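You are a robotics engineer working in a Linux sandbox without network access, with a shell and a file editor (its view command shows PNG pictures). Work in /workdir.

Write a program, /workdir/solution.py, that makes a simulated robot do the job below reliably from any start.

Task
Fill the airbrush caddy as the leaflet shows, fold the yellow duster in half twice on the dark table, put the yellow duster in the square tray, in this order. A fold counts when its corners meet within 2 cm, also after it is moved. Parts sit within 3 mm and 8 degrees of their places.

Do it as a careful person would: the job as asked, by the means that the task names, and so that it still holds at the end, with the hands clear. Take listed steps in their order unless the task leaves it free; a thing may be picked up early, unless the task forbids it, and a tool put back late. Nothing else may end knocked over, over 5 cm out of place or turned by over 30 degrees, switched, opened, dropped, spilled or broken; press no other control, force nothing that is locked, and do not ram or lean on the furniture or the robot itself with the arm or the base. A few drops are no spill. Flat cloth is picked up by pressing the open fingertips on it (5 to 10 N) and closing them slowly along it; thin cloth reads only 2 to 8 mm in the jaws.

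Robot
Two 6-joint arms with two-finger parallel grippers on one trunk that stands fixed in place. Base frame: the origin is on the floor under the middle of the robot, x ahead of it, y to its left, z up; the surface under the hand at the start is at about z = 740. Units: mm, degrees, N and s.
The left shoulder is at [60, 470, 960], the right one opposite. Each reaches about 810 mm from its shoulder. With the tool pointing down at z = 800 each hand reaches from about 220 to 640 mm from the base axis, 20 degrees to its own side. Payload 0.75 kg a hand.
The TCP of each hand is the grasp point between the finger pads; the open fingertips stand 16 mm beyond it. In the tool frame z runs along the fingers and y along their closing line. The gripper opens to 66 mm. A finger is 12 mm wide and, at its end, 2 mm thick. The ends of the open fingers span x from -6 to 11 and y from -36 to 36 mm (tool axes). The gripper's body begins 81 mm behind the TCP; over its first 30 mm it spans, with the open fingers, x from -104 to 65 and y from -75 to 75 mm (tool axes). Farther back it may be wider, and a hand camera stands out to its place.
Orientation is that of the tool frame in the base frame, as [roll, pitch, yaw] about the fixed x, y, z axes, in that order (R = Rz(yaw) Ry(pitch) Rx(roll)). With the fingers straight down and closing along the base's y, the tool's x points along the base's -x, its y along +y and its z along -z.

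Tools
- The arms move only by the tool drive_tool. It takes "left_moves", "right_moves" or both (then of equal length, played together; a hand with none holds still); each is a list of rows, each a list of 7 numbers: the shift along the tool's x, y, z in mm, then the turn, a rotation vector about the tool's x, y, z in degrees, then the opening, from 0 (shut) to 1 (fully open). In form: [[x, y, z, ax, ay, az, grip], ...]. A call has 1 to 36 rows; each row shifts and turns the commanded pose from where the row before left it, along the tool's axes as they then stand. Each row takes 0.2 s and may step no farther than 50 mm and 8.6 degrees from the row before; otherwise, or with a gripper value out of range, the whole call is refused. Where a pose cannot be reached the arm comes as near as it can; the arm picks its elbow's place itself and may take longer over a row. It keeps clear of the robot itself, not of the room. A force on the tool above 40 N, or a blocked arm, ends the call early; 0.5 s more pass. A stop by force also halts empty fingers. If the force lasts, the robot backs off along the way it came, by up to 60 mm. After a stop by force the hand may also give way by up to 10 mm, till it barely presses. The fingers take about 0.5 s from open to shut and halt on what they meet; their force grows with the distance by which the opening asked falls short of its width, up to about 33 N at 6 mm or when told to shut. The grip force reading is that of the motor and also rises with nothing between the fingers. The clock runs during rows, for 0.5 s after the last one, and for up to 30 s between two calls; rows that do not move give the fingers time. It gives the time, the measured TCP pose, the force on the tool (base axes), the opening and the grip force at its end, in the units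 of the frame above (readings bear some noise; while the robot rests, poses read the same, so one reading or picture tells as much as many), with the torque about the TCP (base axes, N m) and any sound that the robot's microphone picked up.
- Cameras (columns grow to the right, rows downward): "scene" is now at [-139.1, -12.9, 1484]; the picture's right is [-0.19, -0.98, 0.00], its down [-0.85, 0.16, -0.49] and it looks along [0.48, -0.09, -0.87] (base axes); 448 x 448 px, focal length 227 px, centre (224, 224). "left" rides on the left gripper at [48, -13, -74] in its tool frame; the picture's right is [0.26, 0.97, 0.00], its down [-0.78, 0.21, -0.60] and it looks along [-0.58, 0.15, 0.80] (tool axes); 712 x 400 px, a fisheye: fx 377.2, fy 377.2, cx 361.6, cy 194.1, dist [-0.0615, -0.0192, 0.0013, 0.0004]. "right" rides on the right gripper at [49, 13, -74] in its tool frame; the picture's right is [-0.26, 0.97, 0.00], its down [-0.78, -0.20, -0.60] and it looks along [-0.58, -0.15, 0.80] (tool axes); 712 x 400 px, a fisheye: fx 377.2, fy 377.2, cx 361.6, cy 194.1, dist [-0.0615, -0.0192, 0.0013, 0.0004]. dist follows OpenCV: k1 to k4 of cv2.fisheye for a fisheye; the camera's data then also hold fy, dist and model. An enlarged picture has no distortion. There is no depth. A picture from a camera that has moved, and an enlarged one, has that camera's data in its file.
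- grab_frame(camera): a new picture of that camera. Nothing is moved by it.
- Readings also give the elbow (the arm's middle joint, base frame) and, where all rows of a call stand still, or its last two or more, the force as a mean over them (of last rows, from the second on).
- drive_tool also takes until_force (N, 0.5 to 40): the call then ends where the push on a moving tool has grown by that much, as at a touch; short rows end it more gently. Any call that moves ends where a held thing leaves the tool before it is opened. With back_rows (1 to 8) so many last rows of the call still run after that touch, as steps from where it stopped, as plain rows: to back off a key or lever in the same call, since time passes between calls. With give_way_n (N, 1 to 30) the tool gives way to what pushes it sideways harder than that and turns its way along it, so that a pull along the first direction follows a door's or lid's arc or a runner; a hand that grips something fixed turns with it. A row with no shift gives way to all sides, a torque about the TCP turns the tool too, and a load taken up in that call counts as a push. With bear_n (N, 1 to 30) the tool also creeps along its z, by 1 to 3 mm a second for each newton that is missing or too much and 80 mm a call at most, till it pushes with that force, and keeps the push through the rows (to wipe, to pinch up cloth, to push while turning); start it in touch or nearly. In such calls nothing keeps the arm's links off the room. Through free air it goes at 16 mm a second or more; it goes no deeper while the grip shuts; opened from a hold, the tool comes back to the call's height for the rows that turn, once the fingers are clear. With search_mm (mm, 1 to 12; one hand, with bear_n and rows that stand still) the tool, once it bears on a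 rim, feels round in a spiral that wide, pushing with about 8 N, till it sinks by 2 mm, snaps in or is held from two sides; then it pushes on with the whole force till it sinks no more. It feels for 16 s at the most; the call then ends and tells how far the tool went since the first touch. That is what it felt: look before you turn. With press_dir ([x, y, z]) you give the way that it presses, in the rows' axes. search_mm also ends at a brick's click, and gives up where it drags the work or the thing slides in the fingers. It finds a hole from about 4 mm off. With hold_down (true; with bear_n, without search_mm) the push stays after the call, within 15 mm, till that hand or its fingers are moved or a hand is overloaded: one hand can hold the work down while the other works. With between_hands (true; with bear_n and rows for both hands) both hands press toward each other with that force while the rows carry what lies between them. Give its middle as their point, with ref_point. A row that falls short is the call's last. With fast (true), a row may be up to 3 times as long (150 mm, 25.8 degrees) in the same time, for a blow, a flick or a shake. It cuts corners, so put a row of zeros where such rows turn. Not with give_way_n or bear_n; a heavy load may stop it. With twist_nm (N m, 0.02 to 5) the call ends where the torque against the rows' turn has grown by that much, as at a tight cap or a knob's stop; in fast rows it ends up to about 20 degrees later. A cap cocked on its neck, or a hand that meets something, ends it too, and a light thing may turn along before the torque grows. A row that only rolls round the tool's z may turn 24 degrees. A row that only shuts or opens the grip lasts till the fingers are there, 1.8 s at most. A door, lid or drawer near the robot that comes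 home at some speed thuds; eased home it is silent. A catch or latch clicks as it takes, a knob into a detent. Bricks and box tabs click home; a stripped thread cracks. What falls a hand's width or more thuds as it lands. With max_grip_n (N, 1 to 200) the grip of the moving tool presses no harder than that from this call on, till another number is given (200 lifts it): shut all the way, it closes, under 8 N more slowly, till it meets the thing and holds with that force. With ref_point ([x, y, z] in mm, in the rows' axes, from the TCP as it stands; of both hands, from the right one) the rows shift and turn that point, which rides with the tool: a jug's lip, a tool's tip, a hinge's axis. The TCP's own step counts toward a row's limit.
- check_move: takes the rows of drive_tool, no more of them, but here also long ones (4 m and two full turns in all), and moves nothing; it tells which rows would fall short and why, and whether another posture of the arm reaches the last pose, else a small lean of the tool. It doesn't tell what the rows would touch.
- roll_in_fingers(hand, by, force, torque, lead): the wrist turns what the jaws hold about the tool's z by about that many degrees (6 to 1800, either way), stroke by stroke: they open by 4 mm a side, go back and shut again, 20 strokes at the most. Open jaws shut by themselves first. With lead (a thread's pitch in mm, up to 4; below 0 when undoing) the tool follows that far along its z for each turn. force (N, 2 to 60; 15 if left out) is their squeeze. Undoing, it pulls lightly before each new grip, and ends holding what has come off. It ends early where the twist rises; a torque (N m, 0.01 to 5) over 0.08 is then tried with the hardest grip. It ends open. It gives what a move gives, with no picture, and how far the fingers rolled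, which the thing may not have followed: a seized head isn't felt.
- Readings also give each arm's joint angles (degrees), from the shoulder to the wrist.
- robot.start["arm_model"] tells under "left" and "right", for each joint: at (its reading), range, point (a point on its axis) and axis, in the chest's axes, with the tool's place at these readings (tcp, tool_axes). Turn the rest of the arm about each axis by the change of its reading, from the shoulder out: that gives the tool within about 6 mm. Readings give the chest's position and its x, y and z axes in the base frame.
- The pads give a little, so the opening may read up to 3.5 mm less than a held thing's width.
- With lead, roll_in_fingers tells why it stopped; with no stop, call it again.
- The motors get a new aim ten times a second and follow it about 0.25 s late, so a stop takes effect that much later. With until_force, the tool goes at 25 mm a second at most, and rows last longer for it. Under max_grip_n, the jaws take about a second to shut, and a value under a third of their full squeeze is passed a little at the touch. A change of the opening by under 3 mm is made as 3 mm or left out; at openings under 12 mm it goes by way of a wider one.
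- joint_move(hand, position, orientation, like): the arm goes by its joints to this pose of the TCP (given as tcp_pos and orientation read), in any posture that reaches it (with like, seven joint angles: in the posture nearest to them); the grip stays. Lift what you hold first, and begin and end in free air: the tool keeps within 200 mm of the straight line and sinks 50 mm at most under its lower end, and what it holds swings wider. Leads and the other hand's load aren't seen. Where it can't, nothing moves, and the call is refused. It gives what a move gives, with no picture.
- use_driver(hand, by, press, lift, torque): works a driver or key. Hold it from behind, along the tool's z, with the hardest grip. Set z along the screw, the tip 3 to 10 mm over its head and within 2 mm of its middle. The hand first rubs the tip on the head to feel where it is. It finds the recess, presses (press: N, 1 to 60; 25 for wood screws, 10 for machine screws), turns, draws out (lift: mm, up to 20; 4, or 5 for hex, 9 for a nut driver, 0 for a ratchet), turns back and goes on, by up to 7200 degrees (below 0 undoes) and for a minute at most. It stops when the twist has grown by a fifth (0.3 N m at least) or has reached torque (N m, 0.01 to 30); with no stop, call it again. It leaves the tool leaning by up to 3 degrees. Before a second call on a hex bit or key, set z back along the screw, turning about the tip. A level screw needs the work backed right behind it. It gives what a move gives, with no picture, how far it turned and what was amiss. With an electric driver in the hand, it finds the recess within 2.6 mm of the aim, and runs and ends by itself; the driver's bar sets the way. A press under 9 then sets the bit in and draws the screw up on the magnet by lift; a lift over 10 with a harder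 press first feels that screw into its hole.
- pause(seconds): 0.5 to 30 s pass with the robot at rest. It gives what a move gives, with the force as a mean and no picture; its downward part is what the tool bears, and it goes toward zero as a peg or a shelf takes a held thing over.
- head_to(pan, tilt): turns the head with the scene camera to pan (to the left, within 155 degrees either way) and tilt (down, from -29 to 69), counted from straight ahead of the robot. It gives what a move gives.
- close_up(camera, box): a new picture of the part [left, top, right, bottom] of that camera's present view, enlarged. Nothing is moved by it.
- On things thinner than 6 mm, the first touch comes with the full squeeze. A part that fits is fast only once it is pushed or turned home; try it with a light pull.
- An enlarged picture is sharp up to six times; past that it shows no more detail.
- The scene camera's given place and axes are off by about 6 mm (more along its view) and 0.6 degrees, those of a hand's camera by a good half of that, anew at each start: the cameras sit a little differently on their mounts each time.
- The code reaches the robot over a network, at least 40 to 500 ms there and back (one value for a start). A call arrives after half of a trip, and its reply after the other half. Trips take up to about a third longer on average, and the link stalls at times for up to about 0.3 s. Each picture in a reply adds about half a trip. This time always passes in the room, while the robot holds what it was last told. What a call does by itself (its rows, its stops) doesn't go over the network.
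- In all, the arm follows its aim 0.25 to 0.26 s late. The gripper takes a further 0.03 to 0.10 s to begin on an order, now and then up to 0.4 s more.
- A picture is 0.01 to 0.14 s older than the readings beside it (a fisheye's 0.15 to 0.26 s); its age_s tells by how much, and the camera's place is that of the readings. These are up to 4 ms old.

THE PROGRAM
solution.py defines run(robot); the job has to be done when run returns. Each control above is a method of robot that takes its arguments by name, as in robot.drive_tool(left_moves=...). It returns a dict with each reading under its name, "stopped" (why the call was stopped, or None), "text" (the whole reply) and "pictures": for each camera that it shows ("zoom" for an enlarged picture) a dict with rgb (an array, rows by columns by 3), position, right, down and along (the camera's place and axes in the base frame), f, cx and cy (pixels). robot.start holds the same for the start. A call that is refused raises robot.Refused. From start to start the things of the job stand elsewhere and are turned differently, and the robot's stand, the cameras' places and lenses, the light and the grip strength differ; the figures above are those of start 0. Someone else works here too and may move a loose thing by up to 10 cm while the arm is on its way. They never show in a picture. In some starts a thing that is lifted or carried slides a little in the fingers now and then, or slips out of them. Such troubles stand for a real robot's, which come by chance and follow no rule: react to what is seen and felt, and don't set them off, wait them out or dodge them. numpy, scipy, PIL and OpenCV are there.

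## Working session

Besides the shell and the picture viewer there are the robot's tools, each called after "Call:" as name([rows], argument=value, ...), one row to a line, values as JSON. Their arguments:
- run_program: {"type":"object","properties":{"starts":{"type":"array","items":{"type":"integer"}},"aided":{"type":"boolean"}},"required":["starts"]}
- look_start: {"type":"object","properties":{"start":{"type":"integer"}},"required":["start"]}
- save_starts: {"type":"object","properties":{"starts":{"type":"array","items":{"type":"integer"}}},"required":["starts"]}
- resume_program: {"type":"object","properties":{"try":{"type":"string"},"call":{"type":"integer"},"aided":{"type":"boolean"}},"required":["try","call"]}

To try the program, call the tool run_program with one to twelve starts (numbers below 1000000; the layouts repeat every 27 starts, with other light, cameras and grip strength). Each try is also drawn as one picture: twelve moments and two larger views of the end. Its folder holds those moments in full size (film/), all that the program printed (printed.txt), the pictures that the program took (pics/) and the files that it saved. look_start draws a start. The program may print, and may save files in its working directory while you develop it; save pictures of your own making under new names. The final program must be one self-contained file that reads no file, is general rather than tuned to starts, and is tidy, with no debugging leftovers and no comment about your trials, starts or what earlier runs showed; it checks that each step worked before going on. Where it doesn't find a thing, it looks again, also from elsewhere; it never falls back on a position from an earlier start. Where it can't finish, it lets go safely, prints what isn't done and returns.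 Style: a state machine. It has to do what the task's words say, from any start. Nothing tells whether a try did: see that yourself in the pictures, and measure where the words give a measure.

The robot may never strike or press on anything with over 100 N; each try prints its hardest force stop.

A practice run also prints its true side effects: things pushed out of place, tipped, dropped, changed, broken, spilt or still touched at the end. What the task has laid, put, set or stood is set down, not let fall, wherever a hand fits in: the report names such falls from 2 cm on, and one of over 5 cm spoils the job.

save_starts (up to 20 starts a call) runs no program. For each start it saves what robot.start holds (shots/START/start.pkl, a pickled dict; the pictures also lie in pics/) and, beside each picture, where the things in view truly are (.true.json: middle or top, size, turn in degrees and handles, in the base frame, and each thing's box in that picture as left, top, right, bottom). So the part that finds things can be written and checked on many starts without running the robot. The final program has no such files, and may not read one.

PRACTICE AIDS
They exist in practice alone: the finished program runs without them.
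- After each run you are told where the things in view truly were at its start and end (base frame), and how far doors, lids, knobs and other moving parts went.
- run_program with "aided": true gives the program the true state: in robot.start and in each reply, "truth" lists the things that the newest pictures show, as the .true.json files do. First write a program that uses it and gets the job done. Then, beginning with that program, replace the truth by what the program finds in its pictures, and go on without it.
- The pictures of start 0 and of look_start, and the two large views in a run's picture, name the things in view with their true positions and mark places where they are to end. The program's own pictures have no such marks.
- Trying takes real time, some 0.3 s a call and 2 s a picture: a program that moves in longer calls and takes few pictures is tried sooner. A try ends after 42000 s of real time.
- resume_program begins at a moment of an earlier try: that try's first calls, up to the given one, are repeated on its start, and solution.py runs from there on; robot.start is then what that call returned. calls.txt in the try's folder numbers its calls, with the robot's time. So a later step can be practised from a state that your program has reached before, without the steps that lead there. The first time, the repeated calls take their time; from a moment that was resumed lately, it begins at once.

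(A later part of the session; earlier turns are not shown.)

Call:
run_program(starts=[2289,2306,2348,2354,2383,2411,2442,2473,2494,2530,2563,2583], aided=true)

```text
start 2289: the program ran to its end; ended at 530 s after 266 calls; force stops 0; side effects: none; picture: runs/029_start2289/film.png
truly, at the start (base frame, mm): airbrush middle [334.0, 358.0, 751.0], turned 14.0 degrees; red paint bottle middle [292.0, 48.0, 781.0], turned -133.0 degrees; yellow paint bottle middle [380.0, 257.0, 781.0], turned -73.0 degrees; blue paint bottle middle [314.0, 147.0, 781.0], turned 77.0 degrees; green paint bottle middle [492.0, 371.0, 752.0], turned 0.0 degrees; cleaner bottle middle [399.0, 126.0, 784.0], turned 5.0 degrees; large colour cup middle [505.0, -98.0, 756.0], turned -148.0 degrees; small colour cup middle [389.0, 190.0, 763.0], turned -154.0 degrees; moisture trap middle [454.0, 240.0, 772.0], turned 170.0 degrees; brass hose coupler middle [433.0, 330.0, 765.0], turned 128.0 degrees; nozzle pot middle [329.0, 234.0, 764.0], turned 174.0 degrees; needle oil bottle middle [453.0, 84.0, 771.0], turned -76.0 degrees; yellow duster middle [422.0, -124.0, 741.0], its own corners [[555.0, -260.0, 741.0], [559.0, 0.0, 741.0], [296.0, 7.0, 741.0], [292.0, -253.0, 741.0]], 100% lying open; dark table top [500.0, -100.0, 740.0], turned -90.0 degrees; square tray top [421.0, -395.0, 744.0], turned 90.0 degrees; airbrush project board middle [461.0, 190.0, 745.0], turned -90.0 degrees
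truly, at the end (base frame, mm): airbrush middle [334.0, 358.0, 751.0], turned 14.0 degrees; red paint bottle middle [292.0, 48.0, 781.0], turned -133.0 degrees; yellow paint bottle middle [380.0, 257.0, 781.0], turned -73.0 degrees; blue paint bottle middle [314.0, 147.0, 781.0], turned 77.0 degrees; green paint bottle middle [492.0, 371.0, 752.0], turned 0.0 degrees; cleaner bottle middle [399.0, 126.0, 784.0], turned 5.0 degrees; large colour cup middle [555.0, 288.0, 774.0], turned -18.0 degrees; small colour cup middle [389.0, 190.0, 763.0], turned -154.0 degrees; moisture trap middle [454.0, 240.0, 772.0], turned 170.0 degrees; brass hose coupler middle [433.0, 330.0, 765.0], turned 127.0 degrees; nozzle pot middle [329.0, 234.0, 764.0], turned 174.0 degrees; needle oil bottle middle [453.0, 84.0, 771.0], turned -76.0 degrees; yellow duster middle [398.0, -99.0, 743.0], its own corners [[529.0, -156.0, 741.0], [270.0, -127.0, 741.0], [270.0, -161.0, 741.0], [517.0, -185.0, 742.0]], 59% lying open; dark table top [500.0, -100.0, 740.0], turned -90.0 degrees; square tray top [421.0, -395.0, 744.0], turned 90.0 degrees; square tray middle [421.0, -395.0, 751.0], turned -90.0 degrees
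Not done: a pose is out of reach; the airbrush is not in the caddy; the moisture trap is not in the caddy; the small colour cup is not in the caddy; the large colour cup is not in the caddy; the needle oil bottle is not in the caddy; the nozzle pot is not in the caddy; the brass hose coupler is not in the caddy; the cleaner bottle is not in the caddy; the green paint bottle is not in the caddy; the blue paint bottle is not in the caddy; the yellow paint bottle is not in the caddy; the red paint bottle is not in the caddy

start 2306: the program ran to its end; ended at 659 s after 323 calls; force stops 0; side effects: none; picture: runs/029_start2306/film.png
truly, at the start (base frame, mm): airbrush middle [417.0, 280.0, 756.0], turned -90.0 degrees; red paint bottle middle [481.0, 341.0, 781.0], turned -172.0 degrees; yellow paint bottle middle [540.0, 427.0, 781.0], turned -89.0 degrees; blue paint bottle middle [514.0, 163.0, 781.0], turned -106.0 degrees; green paint bottle middle [473.0, 277.0, 781.0], turned 43.0 degrees; cleaner bottle middle [402.0, 422.0, 784.0], turned -4.0 degrees; large colour cup middle [415.0, 141.0, 765.0], turned 93.0 degrees; small colour cup middle [359.0, 381.0, 748.0], turned -90.0 degrees; moisture trap middle [545.0, 377.0, 772.0], turned 58.0 degrees; nozzle pot middle [364.0, 314.0, 754.0], turned 160.0 degrees; yellow duster middle [522.0, -24.0, 741.0], its own corners [[655.0, -160.0, 741.0], [659.0, 100.0, 741.0], [396.0, 107.0, 741.0], [392.0, -153.0, 741.0]], 100% lying open; dark table top [600.0, 0.0, 740.0], turned -90.0 degrees; square tray top [521.0, -295.0, 744.0], turned 90.0 degrees; square tray middle [521.0, -295.0, 751.0], turned -90.0 degrees; airbrush project board middle [561.0, 290.0, 745.0], turned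 -90.0 degrees; caddy leaflet middle [741.0, -94.0, 885.0], turned -91.0 degrees
truly, at the end (base frame, mm): airbrush middle [417.0, 280.0, 756.0], turned -90.0 degrees; red paint bottle middle [481.0, 341.0, 781.0], turned -172.0 degrees; yellow paint bottle middle [540.0, 427.0, 781.0], turned -89.0 degrees; blue paint bottle middle [514.0, 163.0, 781.0], turned -106.0 degrees; green paint bottle middle [473.0, 277.0, 781.0], turned 43.0 degrees; cleaner bottle middle [402.0, 422.0, 784.0], turned -4.0 degrees; large colour cup middle [656.0, 388.0, 774.0], turned 123.0 degrees; small colour cup middle [359.0, 381.0, 748.0], turned -90.0 degrees; moisture trap middle [545.0, 377.0, 772.0], turned 58.0 degrees; nozzle pot middle [364.0, 314.0, 754.0], turned 160.0 degrees; yellow duster middle [499.0, -28.0, 747.0], its own corners [[410.0, -62.0, 741.0], [496.0, 2.0, 743.0], [457.0, -112.0, 751.0], [452.0, -112.0, 749.0]], 32% lying open; dark table top [600.0, 0.0, 740.0], turned -90.0 degrees; square tray top [521.0, -295.0, 744.0], turned 90.0 degrees; square tray middle [521.0, -295.0, 751.0], turned -90.0 degrees
Not done: the duster is rumpled; the airbrush is not in the caddy; the moisture trap is not in the caddy; the small colour cup is not in the caddy; the large colour cup is not in the caddy; the needle oil bottle is not in the caddy; the nozzle pot is not in the caddy; the brass hose coupler is not in the caddy; the cleaner bottle is not in the caddy; the green paint bottle is not in the caddy; the blue paint bottle is not in the caddy; the yellow paint bottle is not in the caddy; the red paint bottle is not in the caddy

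start 2348: the program ran to its end; ended at 568 s after 287 calls; force stops 0; side effects: none; picture: runs/029_start2348/film.png
truly, at the start (base frame, mm): airbrush middle [417.0, 230.0, 756.0], turned -90.0 degrees; red paint bottle middle [573.0, 12.0, 772.0], turned -130.0 degrees; yellow paint bottle middle [621.0, 388.0, 781.0], turned 115.0 degrees; blue paint bottle middle [528.0, 238.0, 781.0], turned 51.0 degrees; green paint bottle middle [486.0, 429.0, 752.0], turned 178.0 degrees; cleaner bottle middle [415.0, 341.0, 784.0], turned 108.0 degrees; large colour cup middle [582.0, 94.0, 765.0], turned -2.0 degrees; small colour cup middle [360.0, 271.0, 753.0], turned -69.0 degrees; moisture trap middle [548.0, 283.0, 772.0], turned 30.0 degrees; brass hose coupler middle [491.0, 186.0, 765.0], turned -95.0 degrees; nozzle pot middle [519.0, 327.0, 764.0], turned 64.0 degrees; needle oil bottle middle [421.0, 118.0, 771.0], turned 38.0 degrees; yellow duster middle [534.0, -97.0, 741.0], its own corners [[667.0, -233.0, 741.0], [671.0, 27.0, 741.0], [408.0, 35.0, 741.0], [404.0, -225.0, 741.0]], 100% lying open; dark table top [600.0, -50.0, 740.0], turned -90.0 degrees; square tray top [521.0, -345.0, 744.0], turned 90.0 degrees; airbrush project board middle [561.0, 240.0, 745.0], turned -90.0 degrees
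truly, at the end (base frame, mm): airbrush middle [417.0, 230.0, 756.0], turned -90.0 degrees; red paint bottle middle [702.0, 282.0, 790.0], turned -51.0 degrees; yellow paint bottle middle [621.0, 388.0, 781.0], turned 115.0 degrees; blue paint bottle middle [528.0, 238.0, 781.0], turned 51.0 degrees; green paint bottle middle [486.0, 429.0, 752.0], turned 178.0 degrees; cleaner bottle middle [415.0, 341.0, 784.0], turned 108.0 degrees; large colour cup middle [582.0, 94.0, 765.0], turned -2.0 degrees; small colour cup middle [360.0, 271.0, 753.0], turned -69.0 degrees; moisture trap middle [548.0, 283.0, 772.0], turned 30.0 degrees; brass hose coupler middle [491.0, 186.0, 765.0], turned -95.0 degrees; nozzle pot middle [519.0, 327.0, 764.0], turned 64.0 degrees; needle oil bottle middle [421.0, 118.0, 771.0], turned 38.0 degrees; yellow duster middle [527.0, -348.0, 749.0], its own corners [[476.0, -280.0, 745.0], [483.0, -285.0, 747.0], [462.0, -293.0, 745.0], [440.0, -313.0, 752.0]], 30% lying open; dark table top [600.0, -50.0, 740.0], turned -90.0 degrees; square tray top [521.0, -345.0, 744.0], turned 90.0 degrees; square tray middle [521.0, -345.0, 751.0], turned -90.0 degrees
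Not done: the airbrush is not in the caddy; the moisture trap is not in the caddy; the small colour cup is not in the caddy; the large colour cup is not in the caddy; the needle oil bottle is not in the caddy; the nozzle pot is not in the caddy; the brass hose coupler is not in the caddy; the cleaner bottle is not in the caddy; the green paint bottle is not in the caddy; the blue paint bottle is not in the caddy; the yellow paint bottle is not in the caddy; the red paint bottle is not in the caddy

start 2354: the program ran to its end; ended at 477 s after 243 calls; force stops 1, the hardest at 40 N; side effects: none; picture: runs/029_start2354/film.png
truly, at the start (base frame, mm): airbrush middle [417.0, 280.0, 756.0], turned -90.0 degrees; red paint bottle middle [481.0, 232.0, 781.0], turned -90.0 degrees; yellow paint bottle middle [514.0, 471.0, 752.0], turned 0.0 degrees; blue paint bottle middle [514.0, 158.0, 781.0], turned -157.0 degrees; green paint bottle middle [533.0, 372.0, 781.0], turned -19.0 degrees; cleaner bottle middle [528.0, 244.0, 784.0], turned -23.0 degrees; large colour cup middle [417.0, 156.0, 765.0], turned 58.0 degrees; small colour cup middle [508.0, 62.0, 754.0], turned 93.0 degrees; moisture trap middle [519.0, -6.0, 763.0], turned -55.0 degrees; brass hose coupler middle [418.0, 435.0, 765.0], turned 90.0 degrees; nozzle pot middle [366.0, 432.0, 754.0], turned 104.0 degrees; needle oil bottle middle [354.0, 298.0, 761.0], turned 44.0 degrees; yellow duster middle [522.0, -24.0, 741.0], its own corners [[655.0, -160.0, 741.0], [659.0, 100.0, 741.0], [396.0, 107.0, 741.0], [392.0, -153.0, 741.0]], 100% lying open; dark table top [600.0, 0.0, 740.0], turned -90.0 degrees; square tray top [521.0, -295.0, 744.0], turned 90.0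 degrees; airbrush project board middle [561.0, 290.0, 745.0], turned -90.0 degrees
truly, at the end (base frame, mm): airbrush middle [417.0, 280.0, 756.0], turned -90.0 degrees; red paint bottle middle [481.0, 232.0, 781.0], turned -90.0 degrees; yellow paint bottle middle [514.0, 471.0, 752.0], turned 0.0 degrees; blue paint bottle middle [514.0, 158.0, 781.0], turned -157.0 degrees; green paint bottle middle [533.0, 372.0, 781.0], turned -19.0 degrees; cleaner bottle middle [528.0, 244.0, 784.0], turned -23.0 degrees; large colour cup middle [417.0, 156.0, 765.0], turned 58.0 degrees; small colour cup middle [655.0, 344.0, 772.0], turned 101.0 degrees; moisture trap middle [655.0, 305.0, 781.0], turned 4.0 degrees; brass hose coupler middle [418.0, 435.0, 765.0], turned 90.0 degrees; nozzle pot middle [366.0, 432.0, 754.0], turned 104.0 degrees; needle oil bottle middle [354.0, 298.0, 761.0], turned 44.0 degrees; yellow duster middle [516.0, -289.0, 751.0], its own corners [[452.0, -240.0, 745.0], [458.0, -227.0, 745.0], [444.0, -233.0, 753.0], [439.0, -257.0, 750.0]], 27% lying open; dark table top [600.0, 0.0, 740.0], turned -90.0 degrees; square tray top [521.0, -295.0, 744.0], turned 90.0 degrees; square tray middle [521.0, -295.0, 751.0], turned -90.0 degrees
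Not done: the airbrush is not in the caddy; the moisture trap is not in the caddy; the small colour cup is not in the caddy; the large colour cup is not in the caddy; the needle oil bottle is not in the caddy; the nozzle pot is not in the caddy; the brass hose coupler is not in the caddy; the cleaner bottle is not in the caddy; the green paint bottle is not in the caddy; the blue paint bottle is not in the caddy; the yellow paint bottle is not in the caddy; the red paint bottle is not in the caddy

start 2383: the program ran to its end; ended at 601 s after 310 calls; force stops 2, the hardest at 40 N; side effects: none; picture: runs/029_start2383/film.png
truly, at the start (base frame, mm): airbrush middle [387.0, 36.0, 748.0], turned -140.0 degrees; red paint bottle middle [313.0, 197.0, 771.0], turned -145.0 degrees; yellow paint bottle middle [427.0, 422.0, 752.0], turned -171.0 degrees; blue paint bottle middle [465.0, 172.0, 781.0], turned 89.0 degrees; green paint bottle middle [376.0, 189.0, 781.0], turned 54.0 degrees; cleaner bottle middle [352.0, 329.0, 784.0], turned 166.0 degrees; large colour cup middle [585.0, -46.0, 757.0], turned -105.0 degrees; small colour cup middle [474.0, 211.0, 763.0], turned 28.0 degrees; moisture trap middle [413.0, 262.0, 772.0], turned 71.0 degrees; brass hose coupler middle [308.0, 360.0, 755.0], turned 180.0 degrees; nozzle pot middle [418.0, 209.0, 764.0], turned 82.0 degrees; needle oil bottle middle [528.0, 413.0, 749.0], turned -11.0 degrees; yellow duster middle [472.0, -74.0, 741.0], its own corners [[605.0, -210.0, 741.0], [609.0, 50.0, 741.0], [346.0, 57.0, 741.0], [342.0, -203.0, 741.0]], 100% lying open; dark table top [550.0, -50.0, 740.0], turned -90.0 degrees; square tray top [471.0, -345.0, 744.0], turned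 90.0 degrees; square tray middle [471.0, -345.0, 751.0], turned -90.0 degrees
truly, at the end (base frame, mm): airbrush middle [551.0, 240.0, 765.0], turned -90.0 degrees; red paint bottle middle [313.0, 197.0, 771.0], turned -145.0 degrees; yellow paint bottle middle [427.0, 422.0, 752.0], turned -171.0 degrees; blue paint bottle middle [465.0, 172.0, 781.0], turned 89.0 degrees; green paint bottle middle [376.0, 189.0, 781.0], turned 54.0 degrees; cleaner bottle middle [352.0, 329.0, 784.0], turned 166.0 degrees; small colour cup middle [474.0, 211.0, 763.0], turned 28.0 degrees; moisture trap middle [413.0, 262.0, 772.0], turned 70.0 degrees; brass hose coupler middle [308.0, 360.0, 755.0], turned 180.0 degrees; nozzle pot middle [418.0, 209.0, 764.0], turned 82.0 degrees; needle oil bottle middle [528.0, 413.0, 749.0], turned -11.0 degrees; yellow duster middle [364.0, -71.0, 732.0], its own corners [[487.0, -126.0, 741.0], [298.0, -121.0, 677.0], [291.0, -141.0, 679.0], [484.0, -134.0, 741.0]], 44% lying open; dark table top [550.0, -50.0, 740.0], turned -90.0 degrees; square tray top [471.0, -345.0, 744.0], turned 90.0 degrees; square tray middle [471.0, -345.0, 751.0], turned -90.0 degrees
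Not done: only one layer is in the fingers; the airbrush is not in the caddy; the moisture trap is not in the caddy; the small colour cup is not in the caddy; the large colour cup is not in the caddy; the needle oil bottle is not in the caddy; the nozzle pot is not in the caddy; the brass hose coupler is not in the caddy; the cleaner bottle is not in the caddy; the green paint bottle is not in the caddy; the blue paint bottle is not in the caddy; the yellow paint bottle is not in the caddy; the red paint bottle is not in the caddy

start 2411: the program ran to its end; ended at 632 s after 286 calls; force stops 2, the hardest at 40 N; side effects: none; picture: runs/029_start2411/film.png
truly, at the start (base frame, mm): airbrush middle [375.0, 286.0, 749.0], turned -106.0 degrees; red paint bottle middle [473.0, 459.0, 781.0], turned 117.0 degrees; yellow paint bottle middle [490.0, 392.0, 781.0], turned 104.0 degrees; blue paint bottle middle [367.0, 432.0, 771.0], turned -125.0 degrees; green paint bottle middle [496.0, 218.0, 781.0], turned 61.0 degrees; cleaner bottle middle [451.0, 127.0, 775.0], turned -111.0 degrees; large colour cup middle [609.0, 507.0, 759.0], turned 78.0 degrees; small colour cup middle [548.0, 417.0, 763.0], turned -55.0 degrees; moisture trap middle [571.0, 115.0, 763.0], turned 170.0 degrees; brass hose coupler middle [413.0, 400.0, 765.0], turned 34.0 degrees; needle oil bottle middle [395.0, 485.0, 771.0], turned -95.0 degrees; yellow duster middle [522.0, 26.0, 741.0], its own corners [[655.0, -110.0, 741.0], [659.0, 150.0, 741.0], [396.0, 157.0, 741.0], [392.0, -103.0, 741.0]], 100% lying open; dark table top [600.0, 50.0, 740.0], turned -90.0 degrees; square tray top [521.0, -245.0, 744.0], turned 90.0 degrees; airbrush project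 board middle [561.0, 340.0, 745.0], turned -90.0 degrees; airbrush caddy middle [652.0, 340.0, 760.0], turned -90.0 degrees
truly, at the end (base frame, mm): airbrush middle [375.0, 286.0, 749.0], turned -106.0 degrees; red paint bottle middle [473.0, 459.0, 781.0], turned 117.0 degrees; yellow paint bottle middle [490.0, 392.0, 781.0], turned 104.0 degrees; blue paint bottle middle [367.0, 432.0, 771.0], turned -125.0 degrees; green paint bottle middle [496.0, 218.0, 781.0], turned 61.0 degrees; cleaner bottle middle [701.0, 435.0, 793.0], turned -52.0 degrees; large colour cup middle [609.0, 507.0, 759.0], turned 79.0 degrees; small colour cup middle [548.0, 417.0, 763.0], turned -55.0 degrees; moisture trap middle [656.0, 355.0, 781.0], turned -160.0 degrees; brass hose coupler middle [413.0, 400.0, 765.0], turned 34.0 degrees; needle oil bottle middle [395.0, 485.0, 771.0], turned -95.0 degrees; yellow duster middle [526.0, -246.0, 750.0], its own corners [[485.0, -190.0, 745.0], [461.0, -189.0, 749.0], [450.0, -181.0, 745.0], [446.0, -230.0, 753.0]], 32% lying open; dark table top [600.0, 50.0, 740.0], turned -90.0 degrees; square tray top [521.0, -245.0, 744.0], turned 90.0 degrees; airbrush project board middle [561.0, 340.0, 745.0], turned -90.0 degrees
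Not done: the airbrush is not in the caddy; the moisture trap is not in the caddy; the small colour cup is not in the caddy; the large colour cup is not in the caddy; the needle oil bottle is not in the caddy; the nozzle pot is not in the caddy; the brass hose coupler is not in the caddy; the cleaner bottle is not in the caddy; the green paint bottle is not in the caddy; the blue paint bottle is not in the caddy; the yellow paint bottle is not in the caddy; the red paint bottle is not in the caddy

start 2442: the program ran to its end; ended at 381 s after 184 calls; force stops 0; side effects: none; picture: runs/029_start2442/film.png
truly, at the start (base frame, mm): airbrush middle [317.0, 280.0, 756.0], turned -90.0 degrees; red paint bottle middle [391.0, 379.0, 781.0], turned 141.0 degrees; yellow paint bottle middle [347.0, 387.0, 781.0], turned -83.0 degrees; blue paint bottle middle [443.0, 371.0, 781.0], turned -36.0 degrees; green paint bottle middle [380.0, 314.0, 781.0], turned -179.0 degrees; cleaner bottle middle [317.0, 162.0, 784.0], turned -107.0 degrees; large colour cup middle [392.0, 258.0, 765.0], turned 36.0 degrees; small colour cup middle [474.0, 15.0, 754.0], turned -45.0 degrees; moisture trap middle [485.0, 67.0, 763.0], turned 167.0 degrees; brass hose coupler middle [261.0, 223.0, 755.0], turned -148.0 degrees; nozzle pot middle [349.0, 429.0, 764.0], turned -155.0 degrees; needle oil bottle middle [526.0, 453.0, 761.0], turned -162.0 degrees; yellow duster middle [422.0, -23.0, 741.0], its own corners [[555.0, -160.0, 741.0], [559.0, 101.0, 741.0], [296.0, 108.0, 741.0], [292.0, -153.0, 741.0]], 100% lying open; dark table top [499.0, 0.0, 740.0], turned -90.0 degrees; square tray top [421.0, -295.0, 744.0], turned 90.0 degrees; airbrush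 project board middle [461.0, 290.0, 745.0], turned -90.0 degrees
truly, at the end (base frame, mm): airbrush middle [317.0, 280.0, 756.0], turned -90.0 degrees; red paint bottle middle [391.0, 379.0, 781.0], turned 141.0 degrees; yellow paint bottle middle [347.0, 387.0, 781.0], turned -83.0 degrees; blue paint bottle middle [443.0, 371.0, 781.0], turned -36.0 degrees; green paint bottle middle [380.0, 314.0, 781.0], turned -179.0 degrees; cleaner bottle middle [317.0, 162.0, 784.0], turned -107.0 degrees; large colour cup middle [392.0, 258.0, 765.0], turned 36.0 degrees; small colour cup middle [556.0, 345.0, 772.0], turned -1.0 degrees; moisture trap middle [555.0, 304.0, 781.0], turned -172.0 degrees; brass hose coupler middle [261.0, 223.0, 755.0], turned -148.0 degrees; nozzle pot middle [349.0, 429.0, 764.0], turned -155.0 degrees; needle oil bottle middle [526.0, 453.0, 761.0], turned -162.0 degrees; yellow duster middle [390.0, -94.0, 749.0], its own corners [[321.0, -158.0, 741.0], [323.0, -138.0, 743.0], [327.0, -165.0, 749.0], [372.0, -154.0, 747.0]], 26% lying open; dark table top [499.0, 0.0, 740.0], turned -90.0 degrees; square tray top [421.0, -295.0, 744.0], turned 90.0 degrees; square tray middle [421.0, -295.0, 751.0], turned -90.0 degrees
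Not done: the duster is rumpled; the airbrush is not in the caddy; the moisture trap is not in the caddy; the small colour cup is not in the caddy; the large colour cup is not in the caddy; the needle oil bottle is not in the caddy; the nozzle pot is not in the caddy; the brass hose coupler is not in the caddy; the cleaner bottle is not in the caddy; the green paint bottle is not in the caddy; the blue paint bottle is not in the caddy; the yellow paint bottle is not in the caddy; the red paint bottle is not in the caddy

start 2473: the program ran to its end; ended at 694 s after 349 calls; force stops 3, the hardest at 46 N; side effects: none; picture: runs/029_start2473/film.png
truly, at the start (base frame, mm): airbrush middle [367.0, 180.0, 756.0], turned -90.0 degrees; red paint bottle middle [464.0, 151.0, 781.0], turned 56.0 degrees; yellow paint bottle middle [417.0, 138.0, 781.0], turned 158.0 degrees; blue paint bottle middle [484.0, 235.0, 781.0], turned -47.0 degrees; green paint bottle middle [324.0, -27.0, 771.0], turned -138.0 degrees; cleaner bottle middle [439.0, -40.0, 775.0], turned 8.0 degrees; large colour cup middle [359.0, 323.0, 765.0], turned 8.0 degrees; small colour cup middle [427.0, 87.0, 763.0], turned -70.0 degrees; moisture trap middle [458.0, -87.0, 763.0], turned -7.0 degrees; brass hose coupler middle [474.0, 354.0, 755.0], turned 0.0 degrees; nozzle pot middle [462.0, 294.0, 764.0], turned 111.0 degrees; needle oil bottle middle [313.0, 296.0, 761.0], turned -18.0 degrees; yellow duster middle [476.0, -143.0, 741.0], its own corners [[611.0, -278.0, 741.0], [611.0, -18.0, 741.0], [349.0, -14.0, 741.0], [348.0, -274.0, 741.0]], 100% lying open; dark table top [550.0, -100.0, 740.0], turned -90.0 degrees; square tray top [471.0, -395.0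, 744.0], turned 90.0 degrees; airbrush project board middle [511.0, 190.0, 745.0], turned -90.0 degrees
truly, at the end (base frame, mm): airbrush middle [367.0, 180.0, 756.0], turned -90.0 degrees; red paint bottle middle [464.0, 151.0, 781.0], turned 56.0 degrees; yellow paint bottle middle [417.0, 138.0, 781.0], turned 158.0 degrees; blue paint bottle middle [484.0, 235.0, 781.0], turned -47.0 degrees; green paint bottle middle [651.0, 92.0, 790.0], turned -38.0 degrees; cleaner bottle middle [652.0, 283.0, 793.0], turned 37.0 degrees; large colour cup middle [359.0, 323.0, 765.0], turned 8.0 degrees; small colour cup middle [427.0, 87.0, 763.0], turned -70.0 degrees; moisture trap middle [606.0, 204.0, 781.0], turned 99.0 degrees; brass hose coupler middle [474.0, 354.0, 755.0], turned 0.0 degrees; nozzle pot middle [462.0, 294.0, 764.0], turned 111.0 degrees; needle oil bottle middle [313.0, 296.0, 761.0], turned -18.0 degrees; yellow duster middle [474.0, -393.0, 752.0], its own corners [[453.0, -317.0, 745.0], [496.0, -380.0, 750.0], [375.0, -352.0, 746.0], [401.0, -360.0, 745.0]], 32% lying open; dark table top [550.0, -100.0, 740.0], turned -90.0 degrees; square tray top [471.0, -395.0, 744.0], turned 90.0 degrees; square tray middle [471.0, -395.0, 751.0], turned -90.0 degrees
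Not done: the airbrush is not in the caddy; the moisture trap is not in the caddy; the small colour cup is not in the caddy; the large colour cup is not in the caddy; the needle oil bottle is not in the caddy; the nozzle pot is not in the caddy; the brass hose coupler is not in the caddy; the cleaner bottle is not in the caddy; the green paint bottle is not in the caddy; the blue paint bottle is not in the caddy; the yellow paint bottle is not in the caddy; the red paint bottle is not in the caddy

start 2494: the program ran to its end; ended at 652 s after 312 calls; force stops 1, the hardest at 46 N; side effects: none; picture: runs/029_start2494/film.png
truly, at the start (base frame, mm): airbrush middle [382.0, 193.0, 756.0], turned -118.0 degrees; red paint bottle middle [507.0, 251.0, 781.0], turned 44.0 degrees; yellow paint bottle middle [602.0, 337.0, 781.0], turned -176.0 degrees; blue paint bottle middle [496.0, 127.0, 781.0], turned 51.0 degrees; green paint bottle middle [395.0, 87.0, 781.0], turned 95.0 degrees; cleaner bottle middle [460.0, 47.0, 784.0], turned 172.0 degrees; large colour cup middle [542.0, 115.0, 765.0], turned -14.0 degrees; small colour cup middle [454.0, -10.0, 755.0], turned -6.0 degrees; moisture trap middle [529.0, 201.0, 772.0], turned 10.0 degrees; brass hose coupler middle [488.0, -34.0, 756.0], turned 163.0 degrees; nozzle pot middle [610.0, 24.0, 754.0], turned -1.0 degrees; needle oil bottle middle [410.0, 329.0, 771.0], turned 127.0 degrees; yellow duster middle [522.0, -124.0, 741.0], its own corners [[655.0, -260.0, 741.0], [659.0, 0.0, 741.0], [396.0, 7.0, 741.0], [392.0, -253.0, 741.0]], 100% lying open; dark table top [600.0, -100.0, 740.0], turned -90.0 degrees; square tray top [521.0, -395.0, 744.0], turned 90.0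 degrees; airbrush project board middle [561.0, 190.0, 745.0], turned -90.0 degrees
truly, at the end (base frame, mm): airbrush middle [382.0, 193.0, 756.0], turned -118.0 degrees; red paint bottle middle [507.0, 251.0, 781.0], turned 44.0 degrees; yellow paint bottle middle [602.0, 337.0, 781.0], turned -176.0 degrees; blue paint bottle middle [496.0, 127.0, 781.0], turned 51.0 degrees; green paint bottle middle [395.0, 87.0, 781.0], turned 95.0 degrees; cleaner bottle middle [703.0, 284.0, 793.0], turned 166.0 degrees; large colour cup middle [542.0, 115.0, 765.0], turned -14.0 degrees; small colour cup middle [656.0, 244.0, 772.0], turned -7.0 degrees; moisture trap middle [529.0, 201.0, 772.0], turned 10.0 degrees; nozzle pot middle [657.0, 126.0, 773.0], turned -3.0 degrees; needle oil bottle middle [410.0, 329.0, 771.0], turned 127.0 degrees; yellow duster middle [521.0, -395.0, 749.0], its own corners [[456.0, -334.0, 745.0], [474.0, -331.0, 753.0], [457.0, -343.0, 750.0], [444.0, -350.0, 756.0]], 28% lying open; dark table top [600.0, -100.0, 740.0], turned -90.0 degrees; square tray top [521.0, -395.0, 744.0], turned 90.0 degrees; square tray middle [521.0, -395.0, 751.0], turned -90.0 degrees
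Not done: the airbrush is not in the caddy; the moisture trap is not in the caddy; the small colour cup is not in the caddy; the large colour cup is not in the caddy; the needle oil bottle is not in the caddy; the nozzle pot is not in the caddy; the brass hose coupler is not in the caddy; the cleaner bottle is not in the caddy; the green paint bottle is not in the caddy; the blue paint bottle is not in the caddy; the yellow paint bottle is not in the caddy; the red paint bottle is not in the caddy

start 2530: the program ran to its end; ended at 669 s after 333 calls; force stops 3, the hardest at 47 N; side effects: none; picture: runs/029_start2530/film.png
truly, at the start (base frame, mm): airbrush middle [417.0, 180.0, 756.0], turned -90.0 degrees; red paint bottle middle [465.0, 139.0, 781.0], turned 94.0 degrees; yellow paint bottle middle [445.0, 298.0, 781.0], turned 5.0 degrees; blue paint bottle middle [528.0, 315.0, 781.0], turned -70.0 degrees; green paint bottle middle [413.0, 371.0, 752.0], turned -1.0 degrees; cleaner bottle middle [535.0, 138.0, 784.0], turned -141.0 degrees; large colour cup middle [410.0, 56.0, 765.0], turned 92.0 degrees; small colour cup middle [509.0, 227.0, 763.0], turned 170.0 degrees; moisture trap middle [584.0, -71.0, 763.0], turned -74.0 degrees; brass hose coupler middle [524.0, 59.0, 765.0], turned -93.0 degrees; yellow duster middle [522.0, -124.0, 741.0], its own corners [[655.0, -260.0, 741.0], [659.0, 0.0, 741.0], [396.0, 7.0, 741.0], [392.0, -253.0, 741.0]], 100% lying open; dark table top [600.0, -100.0, 740.0], turned -90.0 degrees; square tray top [521.0, -395.0, 744.0], turned 90.0 degrees; airbrush project board middle [561.0, 190.0, 745.0], turned -90.0 degrees; airbrush caddy middle [652.0, 190.0, 760.0], turned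 -90.0 degrees
truly, at the end (base frame, mm): airbrush middle [417.0, 180.0, 756.0], turned -90.0 degrees; red paint bottle middle [465.0, 139.0, 781.0], turned 94.0 degrees; yellow paint bottle middle [445.0, 298.0, 781.0], turned 5.0 degrees; blue paint bottle middle [528.0, 315.0, 781.0], turned -71.0 degrees; green paint bottle middle [413.0, 371.0, 752.0], turned -1.0 degrees; cleaner bottle middle [535.0, 138.0, 784.0], turned -141.0 degrees; large colour cup middle [655.0, 288.0, 774.0], turned 126.0 degrees; small colour cup middle [509.0, 227.0, 763.0], turned 170.0 degrees; moisture trap middle [481.0, 89.0, 772.0], turned -84.0 degrees; brass hose coupler middle [654.0, 166.0, 774.0], turned -50.0 degrees; nozzle pot middle [655.0, 127.0, 773.0], turned 84.0 degrees; needle oil bottle middle [553.0, 356.0, 761.0], turned -17.0 degrees; yellow duster middle [480.0, -18.0, 749.0], its own corners [[408.0, -65.0, 741.0], [483.0, 35.0, 754.0], [425.0, -95.0, 741.0], [448.0, -107.0, 753.0]], 31% lying open; dark table top [600.0, -100.0, 740.0], turned -90.0 degrees; square tray top [521.0, -395.0, 744.0], turned 90.0 degrees; square tray middle [521.0, -395.0, 751.0], turned -90.0 degrees
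Not done: the hands do not reach the duster; the airbrush is not in the caddy; the moisture trap is not in the caddy; the small colour cup is not in the caddy; the large colour cup is not in the caddy; the needle oil bottle is not in the caddy; the nozzle pot is not in the caddy; the brass hose coupler is not in the caddy; the cleaner bottle is not in the caddy; the green paint bottle is not in the caddy; the blue paint bottle is not in the caddy; the yellow paint bottle is not in the caddy; the red paint bottle is not in the caddy

start 2563: the program ran to its end; ended at 564 s after 319 calls; force stops 0; side effects: caddy paint blue on the floor; picture: runs/029_start2563/film.png
truly, at the start (base frame, mm): airbrush middle [302.0, 327.0, 746.0], turned 95.0 degrees; red paint bottle middle [475.0, 193.0, 781.0], turned 64.0 degrees; yellow paint bottle middle [472.0, -15.0, 772.0], turned -87.0 degrees; blue paint bottle middle [362.0, 118.0, 781.0], turned -155.0 degrees; green paint bottle middle [415.0, 430.0, 752.0], turned 173.0 degrees; cleaner bottle middle [317.0, 182.0, 774.0], turned -72.0 degrees; large colour cup middle [529.0, 20.0, 756.0], turned 122.0 degrees; small colour cup middle [450.0, 409.0, 753.0], turned 42.0 degrees; moisture trap middle [425.0, 354.0, 772.0], turned 108.0 degrees; brass hose coupler middle [431.0, 225.0, 765.0], turned 178.0 degrees; nozzle pot middle [439.0, 130.0, 764.0], turned -43.0 degrees; needle oil bottle middle [489.0, 348.0, 771.0], turned -113.0 degrees; yellow duster middle [472.0, -73.0, 741.0], its own corners [[605.0, -210.0, 741.0], [609.0, 51.0, 741.0], [346.0, 58.0, 741.0], [342.0, -203.0, 741.0]], 100% lying open; dark table top [550.0, -50.0, 740.0], turned -90.0 degrees; square tray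 top [471.0, -345.0, 744.0], turned 90.0 degrees; airbrush project board middle [511.0, 240.0, 745.0], turned -90.0 degrees
truly, at the end (base frame, mm): airbrush middle [302.0, 327.0, 746.0], turned 95.0 degrees; red paint bottle middle [475.0, 193.0, 781.0], turned 64.0 degrees; yellow paint bottle middle [651.0, 236.0, 790.0], turned -57.0 degrees; blue paint bottle middle [507.0, 153.0, 12.0], turned -179.0 degrees; green paint bottle middle [415.0, 430.0, 752.0], turned 173.0 degrees; cleaner bottle middle [317.0, 182.0, 774.0], turned -72.0 degrees; large colour cup middle [606.0, 339.0, 774.0], turned 162.0 degrees; small colour cup middle [450.0, 409.0, 753.0], turned 42.0 degrees; moisture trap middle [425.0, 354.0, 772.0], turned 108.0 degrees; brass hose coupler middle [431.0, 225.0, 765.0], turned 178.0 degrees; nozzle pot middle [439.0, 130.0, 764.0], turned -43.0 degrees; needle oil bottle middle [489.0, 348.0, 771.0], turned -113.0 degrees; yellow duster middle [440.0, -75.0, 743.0], its own corners [[577.0, -118.0, 741.0], [319.0, -129.0, 741.0], [337.0, -154.0, 741.0], [575.0, -122.0, 741.0]], 54% lying open; dark table top [550.0, -50.0, 740.0], turned -90.0 degrees; square tray top [471.0, -345.0, 744.0], turned 90.0 degrees; square tray middle [471.0, -345.0, 751.0], turned -90.0 degrees
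Not done: only one layer is in the fingers; the airbrush is not in the caddy; the moisture trap is not in the caddy; the small colour cup is not in the caddy; the large colour cup is not in the caddy; the needle oil bottle is not in the caddy; the nozzle pot is not in the caddy; the brass hose coupler is not in the caddy; the cleaner bottle is not in the caddy; the green paint bottle is not in the caddy; the blue paint bottle is not in the caddy; the yellow paint bottle is not in the caddy; the red paint bottle is not in the caddy

start 2583: the program ran to its end; ended at 614 s after 292 calls; force stops 2, the hardest at 50 N; side effects: none; picture: runs/029_start2583/film.png
truly, at the start (base frame, mm): airbrush middle [317.0, 330.0, 756.0], turned -90.0 degrees; red paint bottle middle [480.0, 44.0, 772.0], turned -36.0 degrees; yellow paint bottle middle [273.0, 446.0, 771.0], turned -77.0 degrees; blue paint bottle middle [278.0, 490.0, 771.0], turned 6.0 degrees; green paint bottle middle [381.0, 398.0, 781.0], turned -90.0 degrees; cleaner bottle middle [395.0, 286.0, 784.0], turned 175.0 degrees; large colour cup middle [421.0, 218.0, 765.0], turned -87.0 degrees; small colour cup middle [494.0, 193.0, 763.0], turned -126.0 degrees; moisture trap middle [450.0, 417.0, 772.0], turned -36.0 degrees; brass hose coupler middle [301.0, 208.0, 765.0], turned 42.0 degrees; nozzle pot middle [524.0, 137.0, 756.0], turned -26.0 degrees; needle oil bottle middle [323.0, 489.0, 771.0], turned -45.0 degrees; yellow duster middle [422.0, 27.0, 741.0], its own corners [[555.0, -110.0, 741.0], [559.0, 151.0, 741.0], [296.0, 158.0, 741.0], [292.0, -103.0, 741.0]], 100% lying open; dark table top [499.0, 50.0, 740.0], turned -90.0 degrees; square tray top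 [421.0, -245.0, 744.0], turned 90.0 degrees; airbrush project board middle [461.0, 340.0, 745.0], turned -90.0 degrees
truly, at the end (base frame, mm): airbrush middle [317.0, 330.0, 756.0], turned -90.0 degrees; red paint bottle middle [600.0, 383.0, 790.0], turned -7.0 degrees; yellow paint bottle middle [273.0, 446.0, 771.0], turned -77.0 degrees; blue paint bottle middle [278.0, 490.0, 771.0], turned 6.0 degrees; green paint bottle middle [381.0, 398.0, 781.0], turned -90.0 degrees; cleaner bottle middle [395.0, 286.0, 784.0], turned 175.0 degrees; large colour cup middle [421.0, 218.0, 765.0], turned -87.0 degrees; small colour cup middle [494.0, 193.0, 763.0], turned -126.0 degrees; moisture trap middle [450.0, 417.0, 772.0], turned -36.0 degrees; brass hose coupler middle [301.0, 208.0, 765.0], turned 42.0 degrees; nozzle pot middle [554.0, 279.0, 773.0], turned 41.0 degrees; needle oil bottle middle [323.0, 489.0, 771.0], turned -45.0 degrees; yellow duster middle [400.0, -3.0, 743.0], its own corners [[538.0, -36.0, 741.0], [283.0, -68.0, 741.0], [303.0, -100.0, 742.0], [541.0, -27.0, 744.0]], 52% lying open; dark table top [499.0, 50.0, 740.0], turned -90.0 degrees; square tray top [421.0, -245.0, 744.0], turned 90.0 degrees; airbrush project board middle [461.0, 340.0, 745.0], turned -90.0 degrees
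Not done: the hands do not reach the duster; the airbrush is not in the caddy; the moisture trap is not in the caddy; the small colour cup is not in the caddy; the large colour cup is not in the caddy; the needle oil bottle is not in the caddy; the nozzle pot is not in the caddy; the brass hose coupler is not in the caddy; the cleaner bottle is not in the caddy; the green paint bottle is not in the caddy; the blue paint bottle is not in the caddy; the yellow paint bottle is not in the caddy; the red paint bottle is not in the caddy
```

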